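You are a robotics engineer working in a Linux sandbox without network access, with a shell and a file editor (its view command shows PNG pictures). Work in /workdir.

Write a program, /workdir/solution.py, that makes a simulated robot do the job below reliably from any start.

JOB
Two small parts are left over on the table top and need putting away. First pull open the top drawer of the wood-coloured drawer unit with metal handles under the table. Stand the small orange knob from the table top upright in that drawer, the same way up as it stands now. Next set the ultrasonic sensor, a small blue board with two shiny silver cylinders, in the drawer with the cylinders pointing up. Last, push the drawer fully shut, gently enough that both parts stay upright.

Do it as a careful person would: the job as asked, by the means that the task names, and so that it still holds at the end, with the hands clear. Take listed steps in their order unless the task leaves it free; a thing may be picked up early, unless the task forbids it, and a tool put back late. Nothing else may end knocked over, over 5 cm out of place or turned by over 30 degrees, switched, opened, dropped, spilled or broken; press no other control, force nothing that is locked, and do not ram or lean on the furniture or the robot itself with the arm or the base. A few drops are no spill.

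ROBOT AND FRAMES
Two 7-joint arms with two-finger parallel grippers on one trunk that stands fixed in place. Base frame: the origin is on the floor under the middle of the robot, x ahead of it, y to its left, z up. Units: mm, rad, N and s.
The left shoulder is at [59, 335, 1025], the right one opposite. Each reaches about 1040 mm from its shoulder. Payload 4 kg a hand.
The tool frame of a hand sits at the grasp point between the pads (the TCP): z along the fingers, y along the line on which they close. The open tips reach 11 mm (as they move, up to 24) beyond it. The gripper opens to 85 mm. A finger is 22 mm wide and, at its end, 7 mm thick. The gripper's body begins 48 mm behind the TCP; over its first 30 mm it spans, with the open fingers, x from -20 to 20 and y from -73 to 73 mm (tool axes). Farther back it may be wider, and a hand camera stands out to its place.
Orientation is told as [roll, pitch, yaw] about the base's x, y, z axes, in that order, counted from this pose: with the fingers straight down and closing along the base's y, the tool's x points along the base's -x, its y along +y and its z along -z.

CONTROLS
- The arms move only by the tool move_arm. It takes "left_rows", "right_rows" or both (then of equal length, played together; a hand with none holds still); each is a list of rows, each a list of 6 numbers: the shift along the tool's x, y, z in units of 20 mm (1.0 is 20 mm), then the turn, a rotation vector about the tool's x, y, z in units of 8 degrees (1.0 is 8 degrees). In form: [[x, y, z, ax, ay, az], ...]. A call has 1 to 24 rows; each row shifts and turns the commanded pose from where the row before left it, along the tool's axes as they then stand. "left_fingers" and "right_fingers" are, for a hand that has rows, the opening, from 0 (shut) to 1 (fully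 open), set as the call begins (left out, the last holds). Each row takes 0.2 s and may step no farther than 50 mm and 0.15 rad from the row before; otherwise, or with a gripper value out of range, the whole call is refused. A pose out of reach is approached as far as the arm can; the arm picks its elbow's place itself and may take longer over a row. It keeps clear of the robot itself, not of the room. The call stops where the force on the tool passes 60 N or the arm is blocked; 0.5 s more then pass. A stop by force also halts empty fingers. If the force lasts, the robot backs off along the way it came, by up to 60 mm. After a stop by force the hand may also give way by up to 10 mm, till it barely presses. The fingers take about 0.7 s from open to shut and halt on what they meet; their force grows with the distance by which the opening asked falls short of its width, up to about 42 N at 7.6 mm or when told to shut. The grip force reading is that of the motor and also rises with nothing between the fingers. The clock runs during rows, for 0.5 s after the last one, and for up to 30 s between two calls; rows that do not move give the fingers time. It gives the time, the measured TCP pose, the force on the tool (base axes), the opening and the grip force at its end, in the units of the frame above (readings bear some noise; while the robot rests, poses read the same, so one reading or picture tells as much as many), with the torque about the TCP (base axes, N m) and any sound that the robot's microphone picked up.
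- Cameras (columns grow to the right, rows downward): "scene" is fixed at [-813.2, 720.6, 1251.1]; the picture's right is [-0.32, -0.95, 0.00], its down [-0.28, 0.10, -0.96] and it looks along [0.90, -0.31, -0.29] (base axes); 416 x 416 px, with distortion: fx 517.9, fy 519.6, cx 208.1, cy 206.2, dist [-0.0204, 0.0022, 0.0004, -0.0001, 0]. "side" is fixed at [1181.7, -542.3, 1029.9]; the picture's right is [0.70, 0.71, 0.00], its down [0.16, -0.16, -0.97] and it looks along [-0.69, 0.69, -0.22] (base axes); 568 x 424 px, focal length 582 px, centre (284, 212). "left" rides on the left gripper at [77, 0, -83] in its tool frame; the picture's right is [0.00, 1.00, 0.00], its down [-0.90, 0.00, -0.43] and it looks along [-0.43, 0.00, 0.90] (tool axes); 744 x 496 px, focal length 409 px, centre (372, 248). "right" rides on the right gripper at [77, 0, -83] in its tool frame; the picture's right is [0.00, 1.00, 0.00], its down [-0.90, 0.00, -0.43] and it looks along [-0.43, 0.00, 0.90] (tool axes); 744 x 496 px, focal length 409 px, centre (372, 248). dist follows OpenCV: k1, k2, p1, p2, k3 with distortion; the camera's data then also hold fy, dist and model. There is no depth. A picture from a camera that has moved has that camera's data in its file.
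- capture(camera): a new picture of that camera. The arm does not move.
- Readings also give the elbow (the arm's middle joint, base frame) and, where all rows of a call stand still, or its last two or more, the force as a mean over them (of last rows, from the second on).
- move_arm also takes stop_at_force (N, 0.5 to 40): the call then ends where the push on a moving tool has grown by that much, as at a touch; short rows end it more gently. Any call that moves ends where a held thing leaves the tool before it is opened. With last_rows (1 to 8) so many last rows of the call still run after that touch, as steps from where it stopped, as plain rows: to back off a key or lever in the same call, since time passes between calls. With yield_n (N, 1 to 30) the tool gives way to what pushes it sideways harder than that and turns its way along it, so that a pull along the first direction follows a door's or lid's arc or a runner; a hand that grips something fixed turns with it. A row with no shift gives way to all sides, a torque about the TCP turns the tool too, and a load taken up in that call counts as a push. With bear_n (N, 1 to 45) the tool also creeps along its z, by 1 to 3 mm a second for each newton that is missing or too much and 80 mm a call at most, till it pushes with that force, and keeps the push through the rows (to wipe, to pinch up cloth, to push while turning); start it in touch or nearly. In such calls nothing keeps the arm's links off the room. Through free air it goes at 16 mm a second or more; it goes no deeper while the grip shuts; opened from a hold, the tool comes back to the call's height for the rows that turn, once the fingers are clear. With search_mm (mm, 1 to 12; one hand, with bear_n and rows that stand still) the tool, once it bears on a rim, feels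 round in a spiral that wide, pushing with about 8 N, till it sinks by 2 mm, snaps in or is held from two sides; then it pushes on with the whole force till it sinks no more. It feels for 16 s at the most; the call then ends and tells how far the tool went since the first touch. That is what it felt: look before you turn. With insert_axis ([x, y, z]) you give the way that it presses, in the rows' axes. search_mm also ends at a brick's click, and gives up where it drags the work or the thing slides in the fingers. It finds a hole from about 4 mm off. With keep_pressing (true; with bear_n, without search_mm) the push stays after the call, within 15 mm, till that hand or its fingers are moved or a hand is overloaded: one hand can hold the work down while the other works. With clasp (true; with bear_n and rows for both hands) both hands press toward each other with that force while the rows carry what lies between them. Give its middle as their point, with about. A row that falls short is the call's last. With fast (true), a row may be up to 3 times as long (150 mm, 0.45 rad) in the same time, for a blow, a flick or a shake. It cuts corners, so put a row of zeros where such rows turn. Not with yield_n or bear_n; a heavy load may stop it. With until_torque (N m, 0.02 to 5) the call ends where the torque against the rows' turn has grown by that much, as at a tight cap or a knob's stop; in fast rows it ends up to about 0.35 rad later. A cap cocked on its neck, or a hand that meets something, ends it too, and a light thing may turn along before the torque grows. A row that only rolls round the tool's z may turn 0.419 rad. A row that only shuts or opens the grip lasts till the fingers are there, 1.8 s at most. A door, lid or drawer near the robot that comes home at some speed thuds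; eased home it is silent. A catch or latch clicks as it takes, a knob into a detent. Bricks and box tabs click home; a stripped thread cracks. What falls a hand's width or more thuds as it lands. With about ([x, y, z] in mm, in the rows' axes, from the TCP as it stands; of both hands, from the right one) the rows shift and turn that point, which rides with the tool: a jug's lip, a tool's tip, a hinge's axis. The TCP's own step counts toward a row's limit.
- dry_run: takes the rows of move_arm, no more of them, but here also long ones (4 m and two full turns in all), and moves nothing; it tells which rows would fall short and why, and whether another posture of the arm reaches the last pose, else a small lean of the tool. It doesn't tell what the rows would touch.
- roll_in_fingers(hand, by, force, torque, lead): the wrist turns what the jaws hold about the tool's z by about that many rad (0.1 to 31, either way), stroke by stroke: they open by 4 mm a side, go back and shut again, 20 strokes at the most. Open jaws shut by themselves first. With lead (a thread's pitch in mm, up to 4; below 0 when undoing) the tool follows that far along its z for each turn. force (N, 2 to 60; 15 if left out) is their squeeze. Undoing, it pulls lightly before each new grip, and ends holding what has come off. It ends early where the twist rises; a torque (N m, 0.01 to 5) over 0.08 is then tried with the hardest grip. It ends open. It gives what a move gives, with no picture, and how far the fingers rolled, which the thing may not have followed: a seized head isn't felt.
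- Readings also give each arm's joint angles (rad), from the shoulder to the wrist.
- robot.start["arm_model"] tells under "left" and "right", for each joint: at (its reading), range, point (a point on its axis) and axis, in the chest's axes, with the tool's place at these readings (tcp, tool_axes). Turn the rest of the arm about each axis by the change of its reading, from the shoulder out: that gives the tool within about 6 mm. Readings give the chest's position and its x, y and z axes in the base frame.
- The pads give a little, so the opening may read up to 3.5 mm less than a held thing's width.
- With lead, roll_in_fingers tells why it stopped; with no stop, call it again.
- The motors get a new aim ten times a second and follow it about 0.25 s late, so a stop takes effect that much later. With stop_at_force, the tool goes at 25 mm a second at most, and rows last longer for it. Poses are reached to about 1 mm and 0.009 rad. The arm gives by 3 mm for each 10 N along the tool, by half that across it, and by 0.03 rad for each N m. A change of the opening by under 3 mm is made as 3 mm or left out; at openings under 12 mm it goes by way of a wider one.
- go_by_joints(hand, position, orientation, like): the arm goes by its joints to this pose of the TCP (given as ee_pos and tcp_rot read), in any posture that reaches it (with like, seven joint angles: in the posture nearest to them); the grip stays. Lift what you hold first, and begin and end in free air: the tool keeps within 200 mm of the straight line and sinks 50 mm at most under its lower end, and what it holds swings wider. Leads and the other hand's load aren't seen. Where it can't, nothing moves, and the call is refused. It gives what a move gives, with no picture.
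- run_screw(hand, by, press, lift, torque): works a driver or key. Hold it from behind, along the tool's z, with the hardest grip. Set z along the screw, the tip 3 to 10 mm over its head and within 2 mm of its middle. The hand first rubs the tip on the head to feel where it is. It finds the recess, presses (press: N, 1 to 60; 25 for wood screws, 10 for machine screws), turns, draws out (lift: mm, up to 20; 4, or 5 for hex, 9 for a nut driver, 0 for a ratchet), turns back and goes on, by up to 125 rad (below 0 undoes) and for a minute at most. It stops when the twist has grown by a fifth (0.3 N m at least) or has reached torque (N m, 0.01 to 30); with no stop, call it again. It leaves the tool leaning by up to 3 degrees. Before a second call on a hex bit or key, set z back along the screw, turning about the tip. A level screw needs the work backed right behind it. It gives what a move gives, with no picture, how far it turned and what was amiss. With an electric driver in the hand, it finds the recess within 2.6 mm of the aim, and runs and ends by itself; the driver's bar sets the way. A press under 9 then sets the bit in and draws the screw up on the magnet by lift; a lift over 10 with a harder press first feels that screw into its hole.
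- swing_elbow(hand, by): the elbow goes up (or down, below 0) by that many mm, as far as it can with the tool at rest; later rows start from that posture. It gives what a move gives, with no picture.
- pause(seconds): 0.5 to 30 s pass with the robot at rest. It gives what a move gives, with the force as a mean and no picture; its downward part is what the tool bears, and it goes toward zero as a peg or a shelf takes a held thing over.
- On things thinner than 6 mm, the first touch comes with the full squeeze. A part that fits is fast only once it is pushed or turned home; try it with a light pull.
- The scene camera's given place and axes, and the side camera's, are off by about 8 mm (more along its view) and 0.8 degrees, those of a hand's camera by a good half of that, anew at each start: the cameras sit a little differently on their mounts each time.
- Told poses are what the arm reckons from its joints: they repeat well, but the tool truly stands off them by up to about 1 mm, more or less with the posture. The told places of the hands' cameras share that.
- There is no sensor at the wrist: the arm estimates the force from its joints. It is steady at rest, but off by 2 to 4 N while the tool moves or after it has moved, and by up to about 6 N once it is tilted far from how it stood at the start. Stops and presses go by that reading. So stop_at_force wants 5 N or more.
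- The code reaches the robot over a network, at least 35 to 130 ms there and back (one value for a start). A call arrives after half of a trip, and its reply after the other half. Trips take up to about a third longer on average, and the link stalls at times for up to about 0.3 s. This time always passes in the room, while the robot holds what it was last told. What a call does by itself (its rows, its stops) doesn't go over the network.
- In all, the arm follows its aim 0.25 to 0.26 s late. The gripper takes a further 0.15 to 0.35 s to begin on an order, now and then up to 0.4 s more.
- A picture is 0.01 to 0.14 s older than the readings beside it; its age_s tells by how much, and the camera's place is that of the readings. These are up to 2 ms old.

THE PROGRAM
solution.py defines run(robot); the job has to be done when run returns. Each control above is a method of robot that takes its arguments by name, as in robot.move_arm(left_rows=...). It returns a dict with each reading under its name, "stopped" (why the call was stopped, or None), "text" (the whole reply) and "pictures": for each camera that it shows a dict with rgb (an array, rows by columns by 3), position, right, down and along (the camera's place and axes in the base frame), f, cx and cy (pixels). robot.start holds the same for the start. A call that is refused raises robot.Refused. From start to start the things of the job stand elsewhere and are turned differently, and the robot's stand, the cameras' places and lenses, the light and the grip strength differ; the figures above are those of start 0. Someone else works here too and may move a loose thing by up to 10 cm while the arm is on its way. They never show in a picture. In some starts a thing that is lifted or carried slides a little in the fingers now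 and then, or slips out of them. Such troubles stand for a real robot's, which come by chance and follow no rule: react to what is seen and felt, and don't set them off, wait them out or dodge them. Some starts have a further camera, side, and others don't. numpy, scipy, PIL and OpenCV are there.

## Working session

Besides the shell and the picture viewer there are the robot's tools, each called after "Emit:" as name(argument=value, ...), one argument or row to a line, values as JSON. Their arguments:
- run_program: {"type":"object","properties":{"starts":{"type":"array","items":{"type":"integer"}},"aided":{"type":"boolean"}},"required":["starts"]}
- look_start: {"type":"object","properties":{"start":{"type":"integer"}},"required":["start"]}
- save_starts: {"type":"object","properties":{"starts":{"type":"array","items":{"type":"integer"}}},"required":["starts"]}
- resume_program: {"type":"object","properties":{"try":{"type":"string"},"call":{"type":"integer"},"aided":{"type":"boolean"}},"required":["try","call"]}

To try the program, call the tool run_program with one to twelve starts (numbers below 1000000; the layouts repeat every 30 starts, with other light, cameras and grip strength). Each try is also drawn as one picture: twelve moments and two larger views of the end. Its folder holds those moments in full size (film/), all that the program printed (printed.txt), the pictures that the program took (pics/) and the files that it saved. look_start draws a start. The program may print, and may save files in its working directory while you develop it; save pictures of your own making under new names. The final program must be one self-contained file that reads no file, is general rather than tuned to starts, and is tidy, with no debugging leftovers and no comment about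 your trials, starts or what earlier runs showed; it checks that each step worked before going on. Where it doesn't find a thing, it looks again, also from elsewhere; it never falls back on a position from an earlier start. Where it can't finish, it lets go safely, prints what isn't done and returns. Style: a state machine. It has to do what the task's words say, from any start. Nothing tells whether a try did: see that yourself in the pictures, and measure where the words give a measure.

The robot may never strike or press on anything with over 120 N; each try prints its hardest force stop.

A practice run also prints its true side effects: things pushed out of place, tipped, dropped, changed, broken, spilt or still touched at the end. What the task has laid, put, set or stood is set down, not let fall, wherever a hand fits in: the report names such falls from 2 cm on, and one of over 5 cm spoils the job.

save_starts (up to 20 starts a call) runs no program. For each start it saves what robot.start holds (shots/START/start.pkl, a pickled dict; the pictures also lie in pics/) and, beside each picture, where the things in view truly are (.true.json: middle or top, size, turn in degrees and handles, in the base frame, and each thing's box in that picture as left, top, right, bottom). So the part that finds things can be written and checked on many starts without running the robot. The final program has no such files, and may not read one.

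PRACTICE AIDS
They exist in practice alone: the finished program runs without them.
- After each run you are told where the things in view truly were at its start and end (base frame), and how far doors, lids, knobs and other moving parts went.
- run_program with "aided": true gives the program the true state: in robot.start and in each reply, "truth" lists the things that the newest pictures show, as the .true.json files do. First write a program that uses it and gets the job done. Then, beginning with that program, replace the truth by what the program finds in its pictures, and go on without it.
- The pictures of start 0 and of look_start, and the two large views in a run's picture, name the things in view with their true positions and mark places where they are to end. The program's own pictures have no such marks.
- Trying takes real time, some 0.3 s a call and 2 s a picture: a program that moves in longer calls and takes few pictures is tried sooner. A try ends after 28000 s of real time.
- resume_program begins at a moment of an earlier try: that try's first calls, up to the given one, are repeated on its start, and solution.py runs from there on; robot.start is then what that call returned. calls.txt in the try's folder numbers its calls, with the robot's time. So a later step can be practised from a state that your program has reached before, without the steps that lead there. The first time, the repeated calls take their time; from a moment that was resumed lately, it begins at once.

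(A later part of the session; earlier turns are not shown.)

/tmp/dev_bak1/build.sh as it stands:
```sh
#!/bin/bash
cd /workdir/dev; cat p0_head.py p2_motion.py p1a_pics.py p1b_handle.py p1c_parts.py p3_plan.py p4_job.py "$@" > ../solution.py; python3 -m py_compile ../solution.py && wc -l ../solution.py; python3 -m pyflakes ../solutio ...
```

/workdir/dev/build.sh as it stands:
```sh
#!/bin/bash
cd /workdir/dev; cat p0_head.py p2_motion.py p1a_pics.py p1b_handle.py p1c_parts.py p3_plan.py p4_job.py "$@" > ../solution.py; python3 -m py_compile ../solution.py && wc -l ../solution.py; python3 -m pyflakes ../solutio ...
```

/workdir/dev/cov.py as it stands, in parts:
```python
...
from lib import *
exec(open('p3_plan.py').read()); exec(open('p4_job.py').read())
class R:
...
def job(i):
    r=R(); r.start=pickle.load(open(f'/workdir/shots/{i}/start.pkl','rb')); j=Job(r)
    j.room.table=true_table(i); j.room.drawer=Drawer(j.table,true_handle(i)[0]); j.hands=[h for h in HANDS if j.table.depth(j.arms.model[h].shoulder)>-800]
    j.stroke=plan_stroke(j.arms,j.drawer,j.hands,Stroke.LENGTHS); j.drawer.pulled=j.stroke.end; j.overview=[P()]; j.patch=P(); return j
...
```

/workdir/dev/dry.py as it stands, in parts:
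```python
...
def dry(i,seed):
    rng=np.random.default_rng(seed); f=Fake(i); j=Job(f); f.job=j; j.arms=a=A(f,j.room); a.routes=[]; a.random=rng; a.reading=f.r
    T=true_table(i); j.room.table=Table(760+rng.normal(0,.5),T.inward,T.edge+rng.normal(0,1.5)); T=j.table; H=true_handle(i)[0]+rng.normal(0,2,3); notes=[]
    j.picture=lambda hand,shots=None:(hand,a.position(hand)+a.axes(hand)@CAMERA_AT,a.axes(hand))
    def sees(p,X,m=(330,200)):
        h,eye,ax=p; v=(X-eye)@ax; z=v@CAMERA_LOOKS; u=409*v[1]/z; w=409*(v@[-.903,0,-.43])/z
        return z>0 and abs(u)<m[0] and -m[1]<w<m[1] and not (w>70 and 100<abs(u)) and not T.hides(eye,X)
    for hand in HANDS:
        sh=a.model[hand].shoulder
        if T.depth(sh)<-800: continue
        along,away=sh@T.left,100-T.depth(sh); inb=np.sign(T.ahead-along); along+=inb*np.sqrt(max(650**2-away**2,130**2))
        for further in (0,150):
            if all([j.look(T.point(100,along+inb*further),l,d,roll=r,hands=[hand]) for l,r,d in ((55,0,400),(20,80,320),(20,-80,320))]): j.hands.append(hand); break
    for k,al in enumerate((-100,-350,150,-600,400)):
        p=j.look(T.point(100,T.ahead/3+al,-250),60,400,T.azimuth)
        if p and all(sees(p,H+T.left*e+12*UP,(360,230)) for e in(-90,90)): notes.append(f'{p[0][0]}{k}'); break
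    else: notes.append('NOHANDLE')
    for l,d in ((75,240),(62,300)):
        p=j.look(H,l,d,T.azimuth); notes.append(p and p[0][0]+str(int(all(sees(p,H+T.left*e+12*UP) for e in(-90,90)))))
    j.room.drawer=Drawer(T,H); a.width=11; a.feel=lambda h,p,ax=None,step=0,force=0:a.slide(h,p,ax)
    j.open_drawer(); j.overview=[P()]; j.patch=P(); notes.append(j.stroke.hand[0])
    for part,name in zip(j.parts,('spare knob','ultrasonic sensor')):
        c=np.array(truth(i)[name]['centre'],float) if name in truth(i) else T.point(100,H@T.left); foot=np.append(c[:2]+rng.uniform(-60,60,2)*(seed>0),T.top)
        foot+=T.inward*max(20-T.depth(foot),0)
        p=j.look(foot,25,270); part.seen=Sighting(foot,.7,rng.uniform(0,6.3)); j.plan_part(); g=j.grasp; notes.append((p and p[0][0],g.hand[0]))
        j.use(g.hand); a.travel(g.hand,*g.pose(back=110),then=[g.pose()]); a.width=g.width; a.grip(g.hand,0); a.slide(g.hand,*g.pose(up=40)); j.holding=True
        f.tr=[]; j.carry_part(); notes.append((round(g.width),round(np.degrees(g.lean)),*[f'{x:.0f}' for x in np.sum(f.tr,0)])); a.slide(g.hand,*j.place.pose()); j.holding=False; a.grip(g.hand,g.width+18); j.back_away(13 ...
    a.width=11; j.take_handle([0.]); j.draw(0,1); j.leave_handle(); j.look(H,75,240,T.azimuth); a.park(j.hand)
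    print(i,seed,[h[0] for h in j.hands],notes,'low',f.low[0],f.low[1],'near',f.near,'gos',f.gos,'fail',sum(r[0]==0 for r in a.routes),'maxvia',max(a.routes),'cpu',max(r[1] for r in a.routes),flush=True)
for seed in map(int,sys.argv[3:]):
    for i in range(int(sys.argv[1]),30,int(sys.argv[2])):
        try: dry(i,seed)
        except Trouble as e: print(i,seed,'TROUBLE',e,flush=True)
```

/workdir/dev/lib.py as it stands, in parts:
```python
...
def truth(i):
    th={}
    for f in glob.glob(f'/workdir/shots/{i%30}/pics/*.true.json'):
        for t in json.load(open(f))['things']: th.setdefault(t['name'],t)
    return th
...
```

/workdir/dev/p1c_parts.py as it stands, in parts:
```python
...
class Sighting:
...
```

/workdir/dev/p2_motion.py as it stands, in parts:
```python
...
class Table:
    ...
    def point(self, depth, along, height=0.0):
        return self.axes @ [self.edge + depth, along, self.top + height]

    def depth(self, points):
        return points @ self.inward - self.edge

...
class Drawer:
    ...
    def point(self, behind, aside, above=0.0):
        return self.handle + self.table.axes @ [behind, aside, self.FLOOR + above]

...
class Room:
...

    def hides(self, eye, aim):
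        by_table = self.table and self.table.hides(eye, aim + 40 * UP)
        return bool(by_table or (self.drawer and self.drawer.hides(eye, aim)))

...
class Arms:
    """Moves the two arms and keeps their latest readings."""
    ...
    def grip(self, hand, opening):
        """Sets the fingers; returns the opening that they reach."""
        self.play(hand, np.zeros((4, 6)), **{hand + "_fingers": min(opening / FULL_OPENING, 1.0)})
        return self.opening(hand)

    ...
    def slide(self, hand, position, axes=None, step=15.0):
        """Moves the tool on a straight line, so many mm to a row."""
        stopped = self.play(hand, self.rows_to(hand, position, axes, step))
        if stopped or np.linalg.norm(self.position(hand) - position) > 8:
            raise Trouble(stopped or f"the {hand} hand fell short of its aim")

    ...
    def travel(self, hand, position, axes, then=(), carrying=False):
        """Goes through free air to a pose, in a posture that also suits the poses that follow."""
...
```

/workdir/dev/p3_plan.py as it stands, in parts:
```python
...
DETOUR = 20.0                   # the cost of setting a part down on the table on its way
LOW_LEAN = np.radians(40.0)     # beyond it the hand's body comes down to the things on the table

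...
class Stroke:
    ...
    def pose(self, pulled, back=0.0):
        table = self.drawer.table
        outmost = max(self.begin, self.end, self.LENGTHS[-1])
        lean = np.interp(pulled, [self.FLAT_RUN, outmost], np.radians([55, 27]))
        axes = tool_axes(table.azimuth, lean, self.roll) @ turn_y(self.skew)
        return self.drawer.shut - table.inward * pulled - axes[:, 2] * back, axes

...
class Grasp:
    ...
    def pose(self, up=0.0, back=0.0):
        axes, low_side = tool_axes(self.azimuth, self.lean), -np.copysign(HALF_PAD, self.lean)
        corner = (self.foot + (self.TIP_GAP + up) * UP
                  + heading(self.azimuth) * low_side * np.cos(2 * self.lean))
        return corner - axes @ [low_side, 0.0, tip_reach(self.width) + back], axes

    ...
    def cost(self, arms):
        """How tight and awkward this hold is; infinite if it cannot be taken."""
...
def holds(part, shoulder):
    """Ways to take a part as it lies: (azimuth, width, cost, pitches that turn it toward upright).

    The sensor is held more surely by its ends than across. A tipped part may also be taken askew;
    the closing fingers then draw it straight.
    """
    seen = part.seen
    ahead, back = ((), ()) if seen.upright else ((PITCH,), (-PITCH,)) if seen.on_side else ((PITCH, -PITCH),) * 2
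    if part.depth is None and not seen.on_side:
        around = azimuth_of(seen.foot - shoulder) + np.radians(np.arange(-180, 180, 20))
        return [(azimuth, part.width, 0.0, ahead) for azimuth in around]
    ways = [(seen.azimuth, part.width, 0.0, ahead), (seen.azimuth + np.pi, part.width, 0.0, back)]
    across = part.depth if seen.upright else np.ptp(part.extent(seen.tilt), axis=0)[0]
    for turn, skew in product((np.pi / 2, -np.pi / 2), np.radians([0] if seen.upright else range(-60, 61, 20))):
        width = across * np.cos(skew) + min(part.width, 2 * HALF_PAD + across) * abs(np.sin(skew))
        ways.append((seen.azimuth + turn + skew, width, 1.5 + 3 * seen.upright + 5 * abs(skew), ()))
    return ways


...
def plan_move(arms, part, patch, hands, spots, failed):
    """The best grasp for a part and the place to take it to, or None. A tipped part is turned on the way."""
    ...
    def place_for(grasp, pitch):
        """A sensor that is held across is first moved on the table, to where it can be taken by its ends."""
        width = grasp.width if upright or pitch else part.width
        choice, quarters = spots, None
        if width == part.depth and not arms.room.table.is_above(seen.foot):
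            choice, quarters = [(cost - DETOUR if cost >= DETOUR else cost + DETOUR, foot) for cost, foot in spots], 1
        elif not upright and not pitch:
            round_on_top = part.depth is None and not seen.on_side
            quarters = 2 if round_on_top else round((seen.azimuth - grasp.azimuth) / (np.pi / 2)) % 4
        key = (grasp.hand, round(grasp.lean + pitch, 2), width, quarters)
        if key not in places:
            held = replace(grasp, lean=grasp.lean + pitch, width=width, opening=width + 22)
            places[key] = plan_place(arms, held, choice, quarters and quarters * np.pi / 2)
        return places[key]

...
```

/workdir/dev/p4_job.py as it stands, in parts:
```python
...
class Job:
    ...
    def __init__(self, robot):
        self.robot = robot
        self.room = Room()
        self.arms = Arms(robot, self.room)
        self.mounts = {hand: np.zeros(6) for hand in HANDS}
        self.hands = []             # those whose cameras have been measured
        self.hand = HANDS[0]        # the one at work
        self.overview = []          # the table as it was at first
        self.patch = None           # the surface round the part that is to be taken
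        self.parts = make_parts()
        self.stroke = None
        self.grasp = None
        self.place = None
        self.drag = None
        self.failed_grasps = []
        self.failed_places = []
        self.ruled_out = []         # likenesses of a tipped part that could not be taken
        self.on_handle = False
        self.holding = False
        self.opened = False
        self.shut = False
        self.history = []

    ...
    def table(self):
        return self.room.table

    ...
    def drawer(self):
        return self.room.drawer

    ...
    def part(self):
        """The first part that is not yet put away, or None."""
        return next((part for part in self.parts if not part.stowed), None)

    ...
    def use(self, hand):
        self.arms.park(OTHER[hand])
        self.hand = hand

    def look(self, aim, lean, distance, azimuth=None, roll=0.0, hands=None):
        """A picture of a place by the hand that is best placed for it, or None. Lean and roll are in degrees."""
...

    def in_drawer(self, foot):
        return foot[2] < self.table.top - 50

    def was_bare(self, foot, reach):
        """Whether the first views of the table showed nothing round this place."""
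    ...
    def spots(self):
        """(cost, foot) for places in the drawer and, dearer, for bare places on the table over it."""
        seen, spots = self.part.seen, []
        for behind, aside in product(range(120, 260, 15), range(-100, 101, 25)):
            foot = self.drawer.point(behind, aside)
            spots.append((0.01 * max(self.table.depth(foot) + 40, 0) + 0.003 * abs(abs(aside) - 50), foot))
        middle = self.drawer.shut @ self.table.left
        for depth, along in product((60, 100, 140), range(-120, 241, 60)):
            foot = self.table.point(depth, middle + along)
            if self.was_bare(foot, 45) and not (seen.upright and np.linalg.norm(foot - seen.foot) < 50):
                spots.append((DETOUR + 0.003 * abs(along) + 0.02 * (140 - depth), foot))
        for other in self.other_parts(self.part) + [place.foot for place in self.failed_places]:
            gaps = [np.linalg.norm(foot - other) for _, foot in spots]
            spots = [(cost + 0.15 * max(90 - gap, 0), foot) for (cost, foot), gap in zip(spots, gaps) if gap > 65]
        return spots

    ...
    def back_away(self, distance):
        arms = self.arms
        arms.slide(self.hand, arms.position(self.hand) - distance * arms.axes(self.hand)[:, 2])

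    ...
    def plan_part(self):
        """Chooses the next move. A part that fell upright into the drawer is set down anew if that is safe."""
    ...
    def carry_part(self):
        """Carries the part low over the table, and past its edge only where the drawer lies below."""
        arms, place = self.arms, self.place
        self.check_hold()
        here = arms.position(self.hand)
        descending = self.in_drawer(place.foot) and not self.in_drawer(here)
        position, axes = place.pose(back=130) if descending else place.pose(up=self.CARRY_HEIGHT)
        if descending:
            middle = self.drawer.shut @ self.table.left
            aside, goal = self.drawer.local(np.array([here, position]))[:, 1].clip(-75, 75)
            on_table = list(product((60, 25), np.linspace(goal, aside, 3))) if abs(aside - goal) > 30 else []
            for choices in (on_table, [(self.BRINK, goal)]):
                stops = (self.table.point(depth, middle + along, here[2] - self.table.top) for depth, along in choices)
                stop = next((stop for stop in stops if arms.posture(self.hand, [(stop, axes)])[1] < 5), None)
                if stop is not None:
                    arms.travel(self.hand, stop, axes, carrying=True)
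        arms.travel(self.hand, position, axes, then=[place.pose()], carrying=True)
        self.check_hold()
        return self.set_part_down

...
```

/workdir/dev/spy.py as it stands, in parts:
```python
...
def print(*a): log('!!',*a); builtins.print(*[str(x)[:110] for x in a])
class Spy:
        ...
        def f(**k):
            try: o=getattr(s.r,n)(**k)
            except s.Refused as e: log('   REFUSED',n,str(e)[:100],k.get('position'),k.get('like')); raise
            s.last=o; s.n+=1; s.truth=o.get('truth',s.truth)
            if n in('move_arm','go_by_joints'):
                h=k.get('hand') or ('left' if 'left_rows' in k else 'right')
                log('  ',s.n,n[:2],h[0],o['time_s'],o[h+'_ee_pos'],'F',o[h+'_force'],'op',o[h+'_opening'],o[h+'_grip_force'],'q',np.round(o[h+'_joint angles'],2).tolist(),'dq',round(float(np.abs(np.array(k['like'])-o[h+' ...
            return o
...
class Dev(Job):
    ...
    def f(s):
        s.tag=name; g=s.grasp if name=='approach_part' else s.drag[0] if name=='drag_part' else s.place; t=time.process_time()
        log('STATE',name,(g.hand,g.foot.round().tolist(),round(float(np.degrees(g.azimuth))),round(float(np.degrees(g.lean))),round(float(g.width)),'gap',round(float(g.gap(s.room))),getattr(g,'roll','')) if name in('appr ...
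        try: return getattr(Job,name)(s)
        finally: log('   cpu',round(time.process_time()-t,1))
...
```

```bash
cd /workdir/dev && python3 - <<'E'
s=open('p4_job.py').read()
s=s.replace('''    def in_drawer(self, foot):
        return foot[2] < self.table.top - 50

''','')
s=s.replace("        self.arms = Arms(robot, self.room)\n","        self.in_drawer = self.room.in_drawer\n        self.arms = Arms(robot, self.room)\n")
s=s.replace('''                stops = (self.table.point(depth, middle + along, here[2] - self.table.top) for depth, along in choices)
''','''                stops = (self.table.point(depth, middle + along, height) for depth, along in choices)
''').replace('''            middle = self.drawer.shut @ self.table.left
            aside, goal''','''            middle, height = self.drawer.shut @ self.table.left, here[2] - self.table.top
            aside, goal''')
open('p4_job.py','w').write(s)
s=open('p2_motion.py').read()
s=s.replace('''    def hides(self, eye, aim):''','''    def in_drawer(self, foot):
        return foot[2] < self.table.top - 50

    def hides(self, eye, aim):''')
open('p2_motion.py','w').write(s)
s=open('p3_plan.py').read()
s=s.replace('''        if width == part.depth and not arms.room.table.is_above(seen.foot):
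            choice, quarters = [(cost - DETOUR if cost >= DETOUR else cost + DETOUR, foot) for cost, foot in spots], 1
''','''        if width == part.depth and not arms.room.in_drawer(seen.foot):
            choice = [(cost + (DETOUR if arms.room.in_drawer(foot) else -DETOUR), foot) for cost, foot in spots]
            quarters = 1
''')
open('p3_plan.py','w').write(s)
s=open('dry.py').read()
old=s[s.index("        p=j.look(foot,25,270)"):s.index("    a.width=11; j.take_handle")]
new='''        part.seen=Sighting(foot,.7,rng.uniform(0,6.3))
        for k in range(4):
            p=j.look(part.seen.foot,25,270); j.failed_grasps=[]; j.plan_part(); g=j.grasp; notes.append(g.hand[0])
            j.use(g.hand); a.travel(g.hand,*g.pose(back=110),then=[g.pose()]); a.width=g.width; a.grip(g.hand,0); a.slide(g.hand,*g.pose(up=40)); j.holding=True
            f.tr=[]; j.carry_part(); notes.append((round(g.width),round(np.degrees(g.lean)),len(f.tr),*[f'{x:.0f}' for x in np.sum(f.tr,0)])); a.slide(g.hand,*j.place.pose()); j.holding=False; a.grip(g.hand,g.width+18); j.back_away(130)
            part.seen=Sighting(j.place.foot,0,part.seen.azimuth+j.place.azimuth-g.azimuth)
            if j.in_drawer(j.place.foot): break
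            notes.append(f'T{T.depth(j.place.foot):.0f}/{np.linalg.norm(j.place.foot-g.foot):.0f}')
        part.stowed=True
'''
s=s.replace(old,new)
open('dry.py','w').write(s)
E
export OMP_NUM_THREADS=1; (timeout 560 python3 dry.py 0 2 1 > /tmp/d0.txt 2>&1 & timeout 560 python3 dry.py 1 2 1 > /tmp/d1.txt 2>&1; wait); cat /tmp/d0.txt /tmp/d1.txt | tr -d "'," | sed -E 's/\[l( r)?\] \[[a-z0-9]* [a-z0-9]* [a-z0-9]* [a-z] //; s/ gos.*fail/ f/; s/maxvia.*//'
```

```text
0 1 l (20 25 3 7 4 0) l (43 25 3 8 6 0)] low 82 41 near 28 f 0 
2 1 r (20 25 3 7 5 0) r (18 40 2 8 0 0) T140/252 r (43 25 4 12 4 0)] low 79 40 near 26 f 0 
4 1 l (20 25 4 10 4 0) r (18 25 1 4 0 0) T140/158 r (43 25 3 9 5 0)] low 81 37 near 26 f 0 
6 1 r (20 25 2 7 4 0) r (18 25 2 6 0 0) T140/60 r (43 25 4 13 5 0)] low 78 41 near 26 f 0 
8 1 l (20 25 3 8 4 0) l (43 25 3 9 6 0)] low 81 40 near 23 f 0 
10 1 l (20 30 3 7 4 0) l (18 30 1 3 0 0) T100/91 l (43 35 3 9 7 0)] low 78 40 near 26 f 0 
12 1 r (20 25 3 6 4 0) l (18 25 1 3 0 0) T100/79 l (43 30 4 10 4 0)] low 79 40 near 26 f 0 
14 1 r (20 25 3 6 4 0) r (18 40 2 8 0 0) T140/162 r (43 25 4 13 5 0)] low 79 40 near 26 f 0 
16 1 l (20 25 3 5 4 0) r (18 30 2 4 0 0) T140/100 r (43 35 5 16 7 0)] low 75 40 near 26 f 0 
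18 1 r (20 25 2 7 4 0) l (43 25 4 10 7 0)] low 81 41 near 23 f 0 
20 1 l (20 30 3 7 4 0) r (18 25 2 7 0 0) T140/101 r (43 25 3 8 6 0)] low 81 41 near 26 f 0 
22 1 r (20 25 3 9 5 0) r (43 25 3 9 5 0)] low 79 37 near 26 f 0 
24 1 l (20 25 3 9 5 0) r (18 30 2 8 0 0) T140/221 r (43 25 3 8 6 0)] low 100 42 near 26 f 0 
26 1 l (20 25 2 4 4 0) r (18 25 2 5 0 0) T140/56 r (43 25 4 12 4 0)] low 108 41 near 26 f 0 
28 1 l (20 25 3 6 4 0) r (18 35 2 7 0 0) T140/201 r (43 35 5 16 7 0)] low 83 41 near 26 f 0 
1 1 r (20 25 3 9 5 0) r (43 30 4 12 5 0)] low 80 41 near 23 f 0 
3 1 l (20 25 3 9 4 0) r (43 25 4 12 4 0)] low 82 42 near 26 f 0 
5 1 l (20 25 5 10 5 0) r (43 35 4 10 6 0)] low 77 41 near 26 f 0 
7 1 l (20 25 3 6 3 0) l (43 25 3 6 4 0)] low 83 42 near 28 f 0 
9 1 r (20 25 3 7 5 0) r (18 35 2 8 0 0) T140/190 r (43 25 4 13 5 0)] low 85 40 near 26 f 0 
11 1 l (20 25 3 6 3 0) r (18 30 2 6 0 0) T140/143 r (43 25 4 12 4 0)] low 78 41 near 26 f 0 
13 1 r (20 25 3 6 4 0) r (18 30 2 6 0 0) T140/127 r (43 35 4 15 9 0)] low 77 40 near 26 f 0 
15 1 r (20 25 3 7 5 0) r (43 25 2 8 7 0)] low 77 42 near 23 f 0 
17 1 l (20 25 3 6 4 0) r (18 30 2 4 0 0) T140/51 r (43 35 4 15 7 0)] low 97 42 near 26 f 0 
19 1 l (20 25 3 7 4 0) r (18 30 2 7 0 0) T140/71 r (43 25 3 8 6 0)] low 81 40 near 26 f 0 
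21 1 l (20 25 3 6 4 0) r (18 35 2 6 0 0) T140/86 l (43 25 3 8 4 0)] low 75 42 near 26 f 0 
23 1 l (20 25 3 7 4 0) l (18 25 1 3 0 0) T140/96 l (43 35 3 10 7 0)] low 96 40 near 26 f 0 
25 1 l (20 25 3 8 5 0) r (18 25 2 6 0 0) T140/58 r (43 25 4 11 4 0)] low 81 41 near 26 f 0 
27 1 l (20 25 3 7 5 0) r (18 25 2 6 0 0) T140/71 r (43 25 3 8 6 0)] low 108 42 near 26 f 0 
29 1 l (20 25 3 7 4 0) l (43 25 3 8 5 0)] low 75 40 near 28 f 0 
```

```bash
cd /workdir/dev && python3 - <<'E'
s=open('p3_plan.py').read()
s=s.replace("LOW_LEAN = np.radians(40.0) ","LOW_LEAN = np.radians(45.0) ")
s=s.replace("width, 1.5 + 3 * seen.upright + 5 * abs(skew), ()))","width, 1.5 + 7 * seen.upright + 5 * abs(skew), ()))")
open('p3_plan.py','w').write(s)
E
export OMP_NUM_THREADS=1; (timeout 570 python3 dry.py 0 2 1 > /tmp/d0.txt 2>&1 & timeout 570 python3 dry.py 1 2 2 > /tmp/d1.txt 2>&1; wait); cat /tmp/d0.txt /tmp/d1.txt | tr -d "'," | sed -E 's/\[l( r)?\] \[[a-z0-9]* [a-z0-9]* [a-z0-9]* [a-z] //; s/ gos.*fail/ f/; s/maxvia.*//; s/low [0-9]*//'
```

```text
0 1 l (20 25 3 7 4 0) l (43 25 3 8 6 0)]  41 near 28 f 0 
2 1 r (20 25 3 7 5 0) r (18 45 2 9 0 0) T140/252 r (43 25 4 12 4 0)]  40 near 26 f 0 
4 1 l (20 25 4 10 4 0) r (18 25 1 4 0 0) T140/158 r (43 25 3 9 5 0)]  37 near 26 f 0 
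6 1 r (20 25 2 7 4 0) r (18 25 2 6 0 0) T140/60 r (43 25 4 13 5 0)]  41 near 26 f 0 
8 1 l (20 25 3 8 4 0) l (43 25 3 9 6 0)]  40 near 23 f 0 
10 1 l (20 30 3 7 4 0) l (18 30 1 3 0 0) T100/91 l (43 35 3 9 7 0)]  40 near 26 f 0 
12 1 r (20 25 3 6 4 0) l (18 25 1 3 0 0) T100/79 l (43 30 4 10 4 0)]  40 near 26 f 0 
14 1 r (20 25 3 6 4 0) r (18 40 2 8 0 0) T140/162 r (43 25 4 13 5 0)]  40 near 26 f 0 
16 1 l (20 25 3 5 4 0) r (18 30 2 4 0 0) T140/100 r (43 35 5 16 7 0)]  40 near 26 f 0 
18 1 r (20 25 2 7 4 0) l (43 25 4 10 7 0)]  41 near 23 f 0 
20 1 l (20 30 3 7 4 0) r (18 25 2 7 0 0) T140/101 r (43 25 3 8 6 0)]  41 near 26 f 0 
22 1 r (20 25 3 9 5 0) r (43 25 3 9 5 0)]  37 near 26 f 0 
24 1 l (20 25 3 9 5 0) r (18 30 2 8 0 0) T140/221 r (43 25 3 8 6 0)]  42 near 26 f 0 
26 1 l (20 25 2 4 4 0) r (18 25 2 5 0 0) T140/56 r (43 25 4 12 4 0)]  41 near 26 f 0 
28 1 l (20 25 3 6 4 0) r (18 35 2 7 0 0) T140/201 r (43 35 5 16 7 0)]  41 near 26 f 0 
1 2 r (20 25 3 9 5 0) r (43 25 3 9 6 0)]  42 near 22 f 0 
3 2 l (20 25 3 9 5 0) r (43 25 3 7 4 0)]  40 near 25 f 0 
5 2 l (20 25 5 10 5 0) l (43 25 5 9 5 0)]  40 near 25 f 0 
7 2 l (20 25 3 6 3 0) l (43 25 3 5 4 0)]  42 near 28 f 0 
9 2 l (20 25 2 5 5 0) r (43 30 3 9 5 0)]  41 near 25 f 0 
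11 2 l (20 25 3 6 4 0) l (18 40 2 6 0 0) T140/86 l (43 40 4 10 4 0)]  40 near 25 f 0 
13 2 r (20 25 3 6 4 0) r (43 30 3 8 5 0)]  41 near 25 f 0 
15 2 r (20 25 2 6 5 0) r (43 25 2 6 6 0)]  41 near 22 f 0 
17 2 l (20 25 3 6 5 0) r (43 40 3 11 9 0)]  42 near 25 f 0 
19 2 l (20 25 3 7 4 0) r (43 25 2 8 4 0)]  40 near 25 f 0 
21 2 l (20 30 2 8 4 0) l (18 35 2 6 0 0) T140/82 l (43 35 4 11 5 0)]  41 near 25 f 0 
23 2 l (20 25 3 7 4 0) r (43 30 3 8 5 0)]  42 near 25 f 0 
25 2 l (20 25 3 8 5 0) r (43 25 3 8 4 0)]  41 near 25 f 0 
27 2 l (20 25 3 8 5 0) r (43 30 3 9 5 0)]  41 near 25 f 0 
29 2 l (20 25 3 7 4 0) l (43 25 3 8 5 0)]  41 near 28 f 0 
```

```bash
cd /workdir/dev && cat > acr.py <<'E'
from cov import *
out=[]
for i in range(int(sys.argv[1]),30,2):
    j=job(i); t=truth(i).get('ultrasonic sensor')
    if not t: continue
    j.parts[0].stowed=True; j.parts[0].seen=Sighting(j.drawer.point(195,50),1.); part=j.parts[1]
    part.seen=Sighting(np.append(t['centre'][:2],760.),1,np.radians(t['yaw'])); t0=time.process_time()
    g,p=plan_move(j.arms,part,j.patch,j.hands,j.spots(),[]); out.append(f"{i}:{g.hand[0]}{g.width:.0f}/{np.degrees(g.lean):.0f}c{g.cost(j.arms):.1f}p{p.cost(j.arms):.1f}t{time.process_time()-t0:.0f}")
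print(' '.join(out))
E
export OMP_NUM_THREADS=1; (python3 acr.py 0 & python3 acr.py 1; wait)
```

```text
0:l43/25c0.4p0.4t1 2:l43/45c1.4p0.5t0 4:l43/25c0.4p0.4t1 6:r18/25c0.4p0.4t1 8:l43/25c0.4p0.4t1 10:l43/30c0.9p0.4t1 12:r43/40c1.3p0.4t0 14:r18/35c0.6p0.4t1 16:r18/25c0.5p0.6t1 18:r43/25c0.4p0.4t1 20:l43/25c0.6p0.4t1 22:r43/25c0.4p0.4t1 24:r43/25c0.4p0.4t1 26:r43/35c1.2p0.4t0 28:r43/35c0.5p0.4t1
1:r43/25c0.4p0.4t1 3:l43/30c0.4p0.4t1 5:r43/30c0.4p2.0t1 7:l43/25c0.4p0.4t1 9:r43/25c0.4p0.4t1 11:r43/50c1.5p1.0t0 13:r18/30c0.4p0.4t1 15:r43/25c0.4p0.4t1 17:r18/30c0.4p0.5t1 19:r18/25c0.4p0.4t2 21:r18/40c0.4p0.5t1 23:l43/25c0.4p0.4t1 25:r43/40c1.3p0.4t0 27:r43/30c0.4p0.4t1 29:l43/25c0.4p0.4t1
```

```bash
cd /workdir/dev && ls && ./build.sh spy.py && wc -l p*.py ../solution.py && cat p4_job.py
```

```text
acr.py
aided.py
build.sh
cal.pkl
cov.py
crop.py
drop.py
drop2.py
drop3.py
dry.py
dsum.sh
explib.py
expo.py
fault.py
hb.py
holdst.py
kin.py
lib.py
low.py
m2.py
meas.py
mkres.sh
mo.py
mock.py
mp.py
near.py
p0_head.py
p1a_pics.py
p1b_handle.bak2
p1b_handle.py
p1c_parts.py
p2_motion.bak2
p2_motion.py
p3_plan.bak1
p3_plan.py
p4_job.bak1
p4_job.bak2
p4_job.py
prof.py
refs.py
rep.py
res.py
res0.py
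slide.py
slips.py
spy.py
sq.py
sq0.py
srs.py
strk.py
t1.py
t10.py
t2.py
t3.py
t4.py
t5.py
t6.py
t7.py
t8.py
t9.py
tip.py
1692 ../solution.py
```

```bash
cd /workdir/dev && cat p4_job.py
```

```text
# ---------------------------------------------------------------- the job

class Job:
    """A state machine. Each state is a method that returns the next state, or raises Trouble."""

    USUAL_TABLE_HEIGHT = 750.0      # only to aim the first views; the height is then measured
    CARRY_HEIGHT = 40.0
    BRINK = -105.0                  # the depth into the table at which a hand can sink past its edge
    VISITS = 30                     # of one state for one part, before the job is given up

    def __init__(self, robot):
        self.robot = robot
        self.room = Room()
        self.in_drawer = self.room.in_drawer
        self.arms = Arms(robot, self.room)
        self.mounts = {hand: np.zeros(6) for hand in HANDS}
        self.hands = []             # those whose cameras have been measured
        self.hand = HANDS[0]        # the one at work
        self.overview = []          # the table as it was at first
        self.patch = None           # the surface round the part that is to be taken
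        self.parts = make_parts()
        self.stroke = None
        self.grasp = None
        self.place = None
        self.drag = None
        self.failed_grasps = []
        self.failed_places = []
        self.ruled_out = []         # likenesses of a tipped part that could not be taken
        self.on_handle = False
        self.holding = False
        self.opened = False
        self.shut = False
        self.history = []

    @property
    def table(self):
        return self.room.table

    @property
    def drawer(self):
        return self.room.drawer

    @property
    def drawer_moved(self):
        """Whether the drawer has come along with the hand, so that its line of travel is known."""
        return self.opened or bool(self.drawer and self.drawer.pulled > 15)

    @property
    def part(self):
        """The first part that is not yet put away, or None."""
        return next((part for part in self.parts if not part.stowed), None)

    def earlier_visits(self, state):
        """How often this state has been entered before, for the part that is now due."""
        return self.history.count((state.__name__, self.part and self.part.name)) - 1

    def run(self):
        state = self.find_table
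        while state:
            self.history.append((state.__name__, self.part and self.part.name))
            if self.earlier_visits(state) >= self.VISITS:
                state = self.give_up
            try:
                state = state()
            except (Trouble, self.robot.Refused) as trouble:
                print(f"{state.__name__}: {trouble}")
                state = self.recover

    # ------------------------------------------------------------ looking

    def picture(self, hand, shots=None):
        shots = shots or self.robot.capture(camera=hand)["pictures"]
        return Picture(shots[hand], self.mounts[hand], self.arms.position(hand),
                       self.arms.axes(hand), self.arms.opening(hand))

    def use(self, hand):
        self.arms.park(OTHER[hand])
        self.hand = hand

    def look(self, aim, lean, distance, azimuth=None, roll=0.0, hands=None):
        """A picture of a place by the hand that is best placed for it, or None. Lean and roll are in degrees."""
        views = []
        for hand in hands or self.hands:
            line = aim - self.arms.model[hand].shoulder
            cost, pose = self.arms.viewpoint(hand, aim, azimuth_of(line) if azimuth is None else azimuth,
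                                             np.radians(lean), np.radians(roll), distance)
            views.append((cost + np.linalg.norm(line) / 300 + 0.4 * (hand != self.hand), hand, pose))
        _, hand, pose = min(views)
        if not pose:
            return None
        self.use(hand)
        self.arms.travel(hand, *pose)
        if self.arms.opening(hand) < 60:
            self.arms.grip(hand, 70)
        return self.picture(hand)

    def was_bare(self, foot, reach):
        """Whether the first views of the table showed nothing round this place."""
        return min(patch.clutter(level_grid(foot, reach, 5.0)) for patch in self.overview) < 0.03

    def other_parts(self, part):
        return [other.seen.foot for other in self.parts if other.seen and other is not part]

    def may_lie(self, part, foot):
        """Whether a likeness of the tipped part here cannot be put down to something else."""
        for places, near in ((self.other_parts(part), 25), (self.ruled_out, 10)):
            if any(np.linalg.norm(foot - place) < near for place in places):
                return False
        away = np.linalg.norm((foot - part.left_at)[:2])
        return self.in_drawer(foot) or away < 60 or (away < 280 and self.was_bare(foot, 15))

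    def spot(self, part, picture, centre, reach, tipped=False):
        """The best sighting of a part near a place on the table or in the drawer, or None."""
        if not picture:
            return None
        in_drawer = self.in_drawer(centre)
        patch = Patch(picture, centre if in_drawer else np.append(centre[:2], self.table.top), reach)

        def supported(seen):
            return self.drawer.covers(seen.foot) if in_drawer else 0 < self.table.depth(seen.foot) < 450

        found = list(filter(supported, part.find(patch)))
        if tipped and not found:
            found = [seen for seen in filter(supported, part.find_tipped(patch)) if self.may_lie(part, seen.foot)]
        return max(found, key=lambda seen: seen.score, default=None)

    def drawer_middle(self):
        """The middle of as much of the drawer's floor as is out from under the table."""
        return self.drawer.point((Drawer.INSIDE_FRONT - self.table.depth(self.drawer.handle)) / 2, 0.0)

    def spots(self):
        """(cost, foot) for places in the drawer and, dearer, for bare places on the table over it."""
        seen, spots = self.part.seen, []
        for behind, aside in product(range(120, 260, 15), range(-100, 101, 25)):
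            foot = self.drawer.point(behind, aside)
            spots.append((0.01 * max(self.table.depth(foot) + 40, 0) + 0.003 * abs(abs(aside) - 50), foot))
        middle = self.drawer.shut @ self.table.left
        for depth, along in product((60, 100, 140), range(-120, 241, 60)):
            foot = self.table.point(depth, middle + along)
            if self.was_bare(foot, 45) and not (seen.upright and np.linalg.norm(foot - seen.foot) < 50):
                spots.append((DETOUR + 0.003 * abs(along) + 0.02 * (140 - depth), foot))
        for other in self.other_parts(self.part) + [place.foot for place in self.failed_places]:
            gaps = [np.linalg.norm(foot - other) for _, foot in spots]
            spots = [(cost + 0.15 * max(90 - gap, 0), foot) for (cost, foot), gap in zip(spots, gaps) if gap > 65]
        return spots

    # ------------------------------------------------------------ states: the table and the drawer

    def find_table(self):
        if not self.earlier_visits(self.find_table):
            pictures = [self.picture(hand, self.robot.start["pictures"]) for hand in HANDS]
        else:
            pictures = []
            for hand, turn in product(HANDS, (-0.7, 0.0, 0.7)):
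                aim = self.arms.model[hand].shoulder * [1, 0.5, 0] + 650 * heading(turn)
                pictures.append(self.look(aim + self.USUAL_TABLE_HEIGHT * UP, 45, 480, hands=[hand]))
        self.room.table = find_edge([picture for picture in pictures if picture], self.USUAL_TABLE_HEIGHT)
        if not self.table:
            raise Trouble("the table's edge is not in sight")
        return self.measure_table

    def measure_table(self):
        """Three views by each hand that reaches the table give its height and the cameras' mounts."""
        heights, self.hands, self.overview = [], [], []
        shift = (0, 120, -120)[self.earlier_visits(self.measure_table) % 3]
        for hand in HANDS:
            shoulder = self.arms.model[hand].shoulder
            if self.table.depth(shoulder) < -800:
                continue
            along, away = shoulder @ self.table.left, 100 - self.table.depth(shoulder)
            inboard = np.sign(self.table.ahead - along)
            along += inboard * np.sqrt(max(650 ** 2 - away ** 2, 130 ** 2))
            for further in (shift, shift + 150):
                aim = self.table.point(100, along + inboard * further)
                pictures = [self.look(aim, lean, distance, roll=roll, hands=[hand])
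                            for lean, roll, distance in ((55, 0, 400), (20, 80, 320), (20, -80, 320))]
                height = all(pictures) and calibrate(pictures, self.table, aim)
                if height:
                    heights.append(height)
                    self.hands.append(hand)
                    self.overview += [Patch(picture, np.append(aim[:2], height), 1) for picture in pictures]
                    break
        if not heights or np.ptp(heights) > 8:
            raise Trouble("the views of the table do not agree on its height")
        self.table.top = float(np.mean(heights))
        self.room.table = fit_edge([patch.picture for patch in self.overview], self.table) or self.table
        return self.find_handle

    def top_handle(self, aim, lean, distance):
        picture = self.look(aim, lean, distance, self.table.azimuth)
        bars = find_handles(picture, self.table) if picture else []
        if self.drawer_moved:
            bars = [bar for bar in bars if np.linalg.norm(self.drawer.local(bar)[1:]) < 40]
        return next(iter(bars), None)

    def find_handle(self):
        """Looks along under the table for the highest handle, then nearer till two views agree.

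        A handle with room for another drawer above it only tells where to look.
        """
        lowest = self.table.top - Table.FRAME - 170
        if self.drawer_moved:
            aims = [self.drawer.handle]
        else:
            shift = (0, 80, -80)[self.earlier_visits(self.find_handle) % 3]
            aims = [self.table.point(100, self.table.ahead / 3 + along + shift, -250)
                    for along in (-100, -350, 150, -600, 400)]
        for aim in aims:
            bar = self.top_handle(aim, 60, 400)
            for lean, distance in ((75, 240), (62, 300), (70, 270)):
                if bar is None:
                    break
                before, bar = bar, self.top_handle(np.append(bar[:2], max(bar[2], lowest)), lean, distance)
                if bar is not None and bar[2] > lowest and np.linalg.norm(bar - before) < 8:
                    return self.note_handle((2 * bar + before) / 3)
        if self.drawer_moved:
            return self.note_handle(self.drawer.handle)
        raise Trouble("the top drawer's handle is not in sight")

    def note_handle(self, bar):
        if self.drawer_moved:
            self.drawer.pulled = max((self.drawer.shut - bar) @ self.table.inward, 0.0)
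            self.drawer.shut = bar + self.table.inward * self.drawer.pulled
        else:
            self.room.drawer = Drawer(self.table, bar)
        return self.shut_drawer if self.opened else self.open_drawer

    def take_handle(self, ends):
        arms = self.arms
        stroke = self.stroke = plan_stroke(arms, self.drawer, self.hands, ends)
        self.use(stroke.hand)
        arrival, *way = stroke.poses()
        arms.grip(self.hand, 36)
        arms.travel(self.hand, *arrival, then=way)
        self.on_handle = True
        if arms.feel(self.hand, *way[0], step=6, force=12):
            raise Trouble("the fingers met something on their way to the handle")
        arms.grip(self.hand, 0)
        self.check_handle()

    def check_handle(self):
        if not 7 < self.arms.opening(self.hand) < 16:
            raise Trouble("the handle is not in the fingers")

    def draw(self, pulled, step):
        """Moves the held drawer till it stands out by this much."""
        try:
            self.arms.slide(self.hand, *self.stroke.pose(pulled), step=step)
        finally:
            self.drawer.pulled = (self.drawer.shut - self.arms.position(self.hand)) @ self.table.inward
        self.check_handle()

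    def leave_handle(self):
        self.arms.grip(self.hand, 30)
        self.on_handle = False
        self.back_away(self.stroke.standoff)

    def back_away(self, distance):
        arms = self.arms
        arms.slide(self.hand, arms.position(self.hand) - distance * arms.axes(self.hand)[:, 2])

    def open_drawer(self):
        self.take_handle(Stroke.LENGTHS)
        if self.drawer.pulled < Stroke.FLAT_RUN:
            self.draw(Stroke.FLAT_RUN, 10)
        self.draw(self.stroke.end, 12)
        self.opened = True
        self.leave_handle()
        return self.find_part

    def shut_drawer(self):
        """Pushes slowly, and the last of the way by feel, till the drawer goes no farther."""
        self.take_handle([0.0])
        for pulled, step in ((Stroke.FLAT_RUN, 8), (15.0, 6)):
            if self.drawer.pulled > pulled:
                self.draw(pulled, step)
        home = self.arms.feel(self.hand, *self.stroke.pose(-20), step=1.5, force=14)
        self.drawer.pulled = (self.drawer.shut - self.arms.position(self.hand)) @ self.table.inward
        if not home or self.drawer.pulled > 4:
            raise Trouble("the drawer did not come home")
        self.leave_handle()
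        return self.check_drawer

    def check_drawer(self):
        """Sees that the drawer has stayed where it was pushed."""
        for lean, distance in ((75, 240), (62, 300), (70, 270)):
            bar = self.top_handle(self.drawer.handle, lean, distance)
            if bar is not None and np.linalg.norm(bar - self.drawer.shut) < 6:
                self.shut = True
                return self.finish
        raise Trouble("the handle is not seen where the shut drawer has it")

    # ------------------------------------------------------------ states: the parts

    def hints(self, part):
        """Places where the part may be: where it was, then what earlier and new pictures suggest."""
        if part.seen:
            yield part.seen.foot
        else:
            found = [self.spot(part, patch.picture, patch.centre, 350) for patch in self.overview]
            for seen in sorted(filter(None, found), key=lambda seen: -seen.score)[:2]:
                yield seen.foot
        middle = self.drawer.shut @ self.table.left
        table = [self.table.point(160, middle + along) for along in (0, 300, -250, 600)]
        drawer = [self.drawer.point(*at) for at in product((110, 220), (-90, 90)) if part.handled]
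        places = drawer + table if part.seen and self.in_drawer(part.seen.foot) else table[:1] + drawer + table[1:]
        for lean, place in product((25, 45), places):
            in_drawer = self.in_drawer(place)
            picture = self.look(place, lean, 280 if in_drawer else 360)
            seen = self.spot(part, picture, place, 170 if in_drawer else 330, tipped=part.handled)
            if seen:
                yield seen.foot

    def find_part(self):
        """Follows each hint till the part is seen from close above, each time from another angle."""
        part = self.part
        for hint, lean in zip(self.hints(part), cycle((25, 40, 10))):
            for _ in range(3):
                picture = self.look(hint, lean, 220 if part.handled else 270)
                seen = self.spot(part, picture, hint, 150, tipped=part.handled)
                if not seen:
                    break
                if np.linalg.norm(seen.foot - hint) < (50 if seen.upright else 15):
                    part.seen, self.patch = seen, Patch(picture, seen.foot, 1)
                    return self.plan_part
                hint = seen.foot
        print(f"The {part.name} is nowhere to be seen.")
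        return self.give_up

    def plan_part(self):
        """Chooses the next move. A part that fell upright into the drawer is set down anew if that is safe."""
        part = self.part
        standing = part.seen.upright and self.in_drawer(part.seen.foot)
        move = None
        if not standing or (part.fell and not self.failed_grasps):
            move = plan_move(self.arms, part, self.patch, self.hands, self.spots(), self.failed_grasps)
        if standing and (not move or move[0].gap(self.room) < 15):
            part.stowed = True
            return self.check_parts
        if move:
            self.grasp, self.place = move
            return self.approach_part
        self.drag = self.in_drawer(part.seen.foot) and plan_drag(
            self.arms, part, self.hands, self.spots(), self.failed_grasps)
        if self.drag:
            return self.drag_part
        self.ruled_out.append(part.seen.foot)
        raise Trouble(f"no hand can take the {part.name} where it is seen")

    def drag_part(self):
        """Bears lightly on a part that lies too near a wall, and draws it into the open."""
        arms, first, last = self.arms, self.drag[0], self.drag[-1]
        self.use(first.hand)
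        self.failed_grasps.append(first)
        arms.grip(self.hand, 0)
        arms.travel(self.hand, *first.pose(back=110), then=[place.pose() for place in self.drag])
        arms.slide(self.hand, *first.pose(up=12, back=12))
        if not arms.feel(self.hand, *first.pose(up=-9), step=2.2):
            raise Trouble(f"the fingers did not come down on the {self.part.name}")
        height = arms.position(self.hand)[2] - first.pose()[0][2] - 1.5
        for place in self.drag:
            arms.slide(self.hand, *place.pose(up=height), step=4)
        arms.slide(self.hand, *last.pose(up=15), step=3)
        self.part.seen = Sighting(last.foot, 0.0)
        self.back_away(100)
        return self.find_part

    def follow_part(self, tolerance):
        """Looks whether the part is still before the fingers, and aims the grasp at it anew."""
        part, grasp = self.part, self.grasp
        seen = self.spot(part, self.picture(self.hand), part.seen.foot, 45)
        turn = seen and wrap(2 * (seen.azimuth - part.seen.azimuth)) / 2
        if not seen or np.linalg.norm(seen.foot - part.seen.foot) > tolerance or abs(turn) > 0.15:
            raise Trouble(f"the {part.name} is not seen where it was")
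        part.seen = seen
        grasp.foot, grasp.azimuth = seen.foot, grasp.azimuth + turn

    def approach_part(self):
        arms, grasp = self.arms, self.grasp
        self.use(grasp.hand)
        self.failed_grasps.append(grasp)
        arms.travel(self.hand, *grasp.pose(back=110), then=[grasp.pose()])
        arms.grip(self.hand, grasp.opening)
        upright = self.part.seen.upright
        if upright:
            self.follow_part(12)
        arms.slide(self.hand, *grasp.pose(up=15, back=12))
        if upright:
            self.follow_part(6)
        return self.take_part

    def take_part(self):
        """Feels for the surface on both sides of the part, rises a little, grips and lifts."""
        arms, grasp = self.arms, self.grasp
        self.part.left_at = grasp.foot
        touched = arms.feel(self.hand, *grasp.pose(up=-24), step=2.2)
        height = arms.position(self.hand)[2] - grasp.pose()[0][2] + grasp.touch_down()
        if not touched or height > 5:
            raise Trouble("the fingers did not come down on the bare surface")
        arms.slide(self.hand, *grasp.pose(up=height))
        width = arms.grip(self.hand, 0)
        least, most = (grasp.width,) * 2 if self.part.seen.upright else (self.part.height, grasp.opening - 8)
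        if not least - 4.5 < width < most + 4.5:
            arms.grip(self.hand, grasp.opening)
            self.ruled_out += [grasp.foot] * (width < 5)
            raise Trouble(f"the fingers closed to {width:.0f} mm, which is not the {self.part.name}")
        self.failed_grasps, self.ruled_out = [], []
        self.holding = True
        arms.slide(self.hand, *grasp.pose(up=self.CARRY_HEIGHT), step=10)
        return self.carry_part

    def check_hold(self):
        if self.arms.opening(self.hand) < 10:
            raise Trouble(f"the {self.part.name} is no longer in the fingers")

    def carry_part(self):
        """Carries the part low over the table, and past its edge only where the drawer lies below."""
        arms, place = self.arms, self.place
        self.check_hold()
        here = arms.position(self.hand)
        descending = self.in_drawer(place.foot) and not self.in_drawer(here)
        position, axes = place.pose(back=130) if descending else place.pose(up=self.CARRY_HEIGHT)
        if descending:
            middle, height = self.drawer.shut @ self.table.left, here[2] - self.table.top
            aside, goal = self.drawer.local(np.array([here, position]))[:, 1].clip(-75, 75)
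            on_table = list(product((60, 25), np.linspace(goal, aside, 3))) if abs(aside - goal) > 30 else []
            for choices in (on_table, [(self.BRINK, goal)]):
                stops = (self.table.point(depth, middle + along, height) for depth, along in choices)
                stop = next((stop for stop in stops if arms.posture(self.hand, [(stop, axes)])[1] < 5), None)
                if stop is not None:
                    arms.travel(self.hand, stop, axes, carrying=True)
        arms.travel(self.hand, position, axes, then=[place.pose()], carrying=True)
        self.check_hold()
        return self.set_part_down

    def set_part_down(self):
        """Lowers the part till it stands on the surface, and only then lets go."""
        arms, place, part = self.arms, self.place, self.part
        upright = part.seen.upright
        self.failed_places.append(place)
        arms.slide(self.hand, *place.pose(up=10 if upright else 22, back=10))
        touched = arms.feel(self.hand, *place.pose(up=-18), step=2.2)
        self.check_hold()
        if not touched or arms.position(self.hand)[2] > place.pose(up=14 if upright else 22)[0][2]:
            raise Trouble(f"the {part.name} did not come to stand")
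        self.failed_places.pop()
        arms.grip(self.hand, arms.opening(self.hand) + 18)
        self.holding = part.fell = False
        part.seen, part.left_at = Sighting(place.foot, 0.0), place.foot
        part.stowed = upright and self.in_drawer(place.foot)
        self.back_away(130)
        return self.check_parts if part.stowed else self.find_part

    def check_parts(self):
        """Sees that all that has been put away stands upright in the drawer."""
        picture = self.picture(self.hand)
        for part in self.parts:
            if part.stowed:
                seen = self.spot(part, picture, part.seen.foot, 60)
                for lean, distance in ((25, 260), (40, 300)):
                    seen = seen or self.spot(part, self.look(part.seen.foot, lean, distance), part.seen.foot, 100)
                part.seen, part.stowed = seen or part.seen, bool(seen)
        return self.find_part if self.part else self.shut_drawer

    # ------------------------------------------------------------ states: endings and mishaps

    def recover(self):
        """Frees the hand and takes the job up again at the step that failed."""
        arms = self.arms
        if self.on_handle:
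            self.leave_handle()
            return self.find_handle
        if self.holding and arms.grip(self.hand, 0) < 10:
            self.holding, self.part.fell = False, True
            below = self.part.left_at = arms.position(self.hand)
            over_table = self.table.depth(below) > 0 and not self.in_drawer(below)
            self.part.seen = Sighting(np.append(below[:2], self.table.top) if over_table
                                      else self.drawer_middle(), 0.0)
        if self.table and arms.clearance(self.hand, arms.joints(self.hand)) < 30:
            self.back_away(70)
        if self.holding:
            self.place = plan_place(arms, self.place, self.spots())[1] or self.place
            return self.carry_part
        if not self.table:
            return self.find_table
        if not self.hands:
            return self.measure_table
        if self.opened and self.part:
            return self.find_part
        return self.find_handle

    def give_up(self):
        """Sets down what is held, lets go and stands clear."""
        arms = self.arms
        try:
            if self.on_handle:
                self.leave_handle()
            if self.holding:
                arms.feel(self.hand, arms.position(self.hand) - 350 * UP, step=4)
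                arms.grip(self.hand, arms.opening(self.hand) + 18)
                self.back_away(70)
        except (Trouble, self.robot.Refused) as trouble:
            print(f"give_up: {trouble}")
        return self.finish()

    def finish(self):
        for hand in (self.hand, OTHER[self.hand]):
            try:
                self.arms.park(hand)
            except (Trouble, self.robot.Refused) as trouble:
                print(f"finish: {trouble}")
        steps = [("opening the drawer", self.opened),
                 *((f"putting the {part.name} away", part.stowed) for part in self.parts),
                 ("shutting the drawer", self.shut)]
        undone = [step for step, done in steps if not done]
        print("Not done: " + ", ".join(undone) + "." if undone else "The job is done.")


def run(robot):
    Job(robot).run()
```

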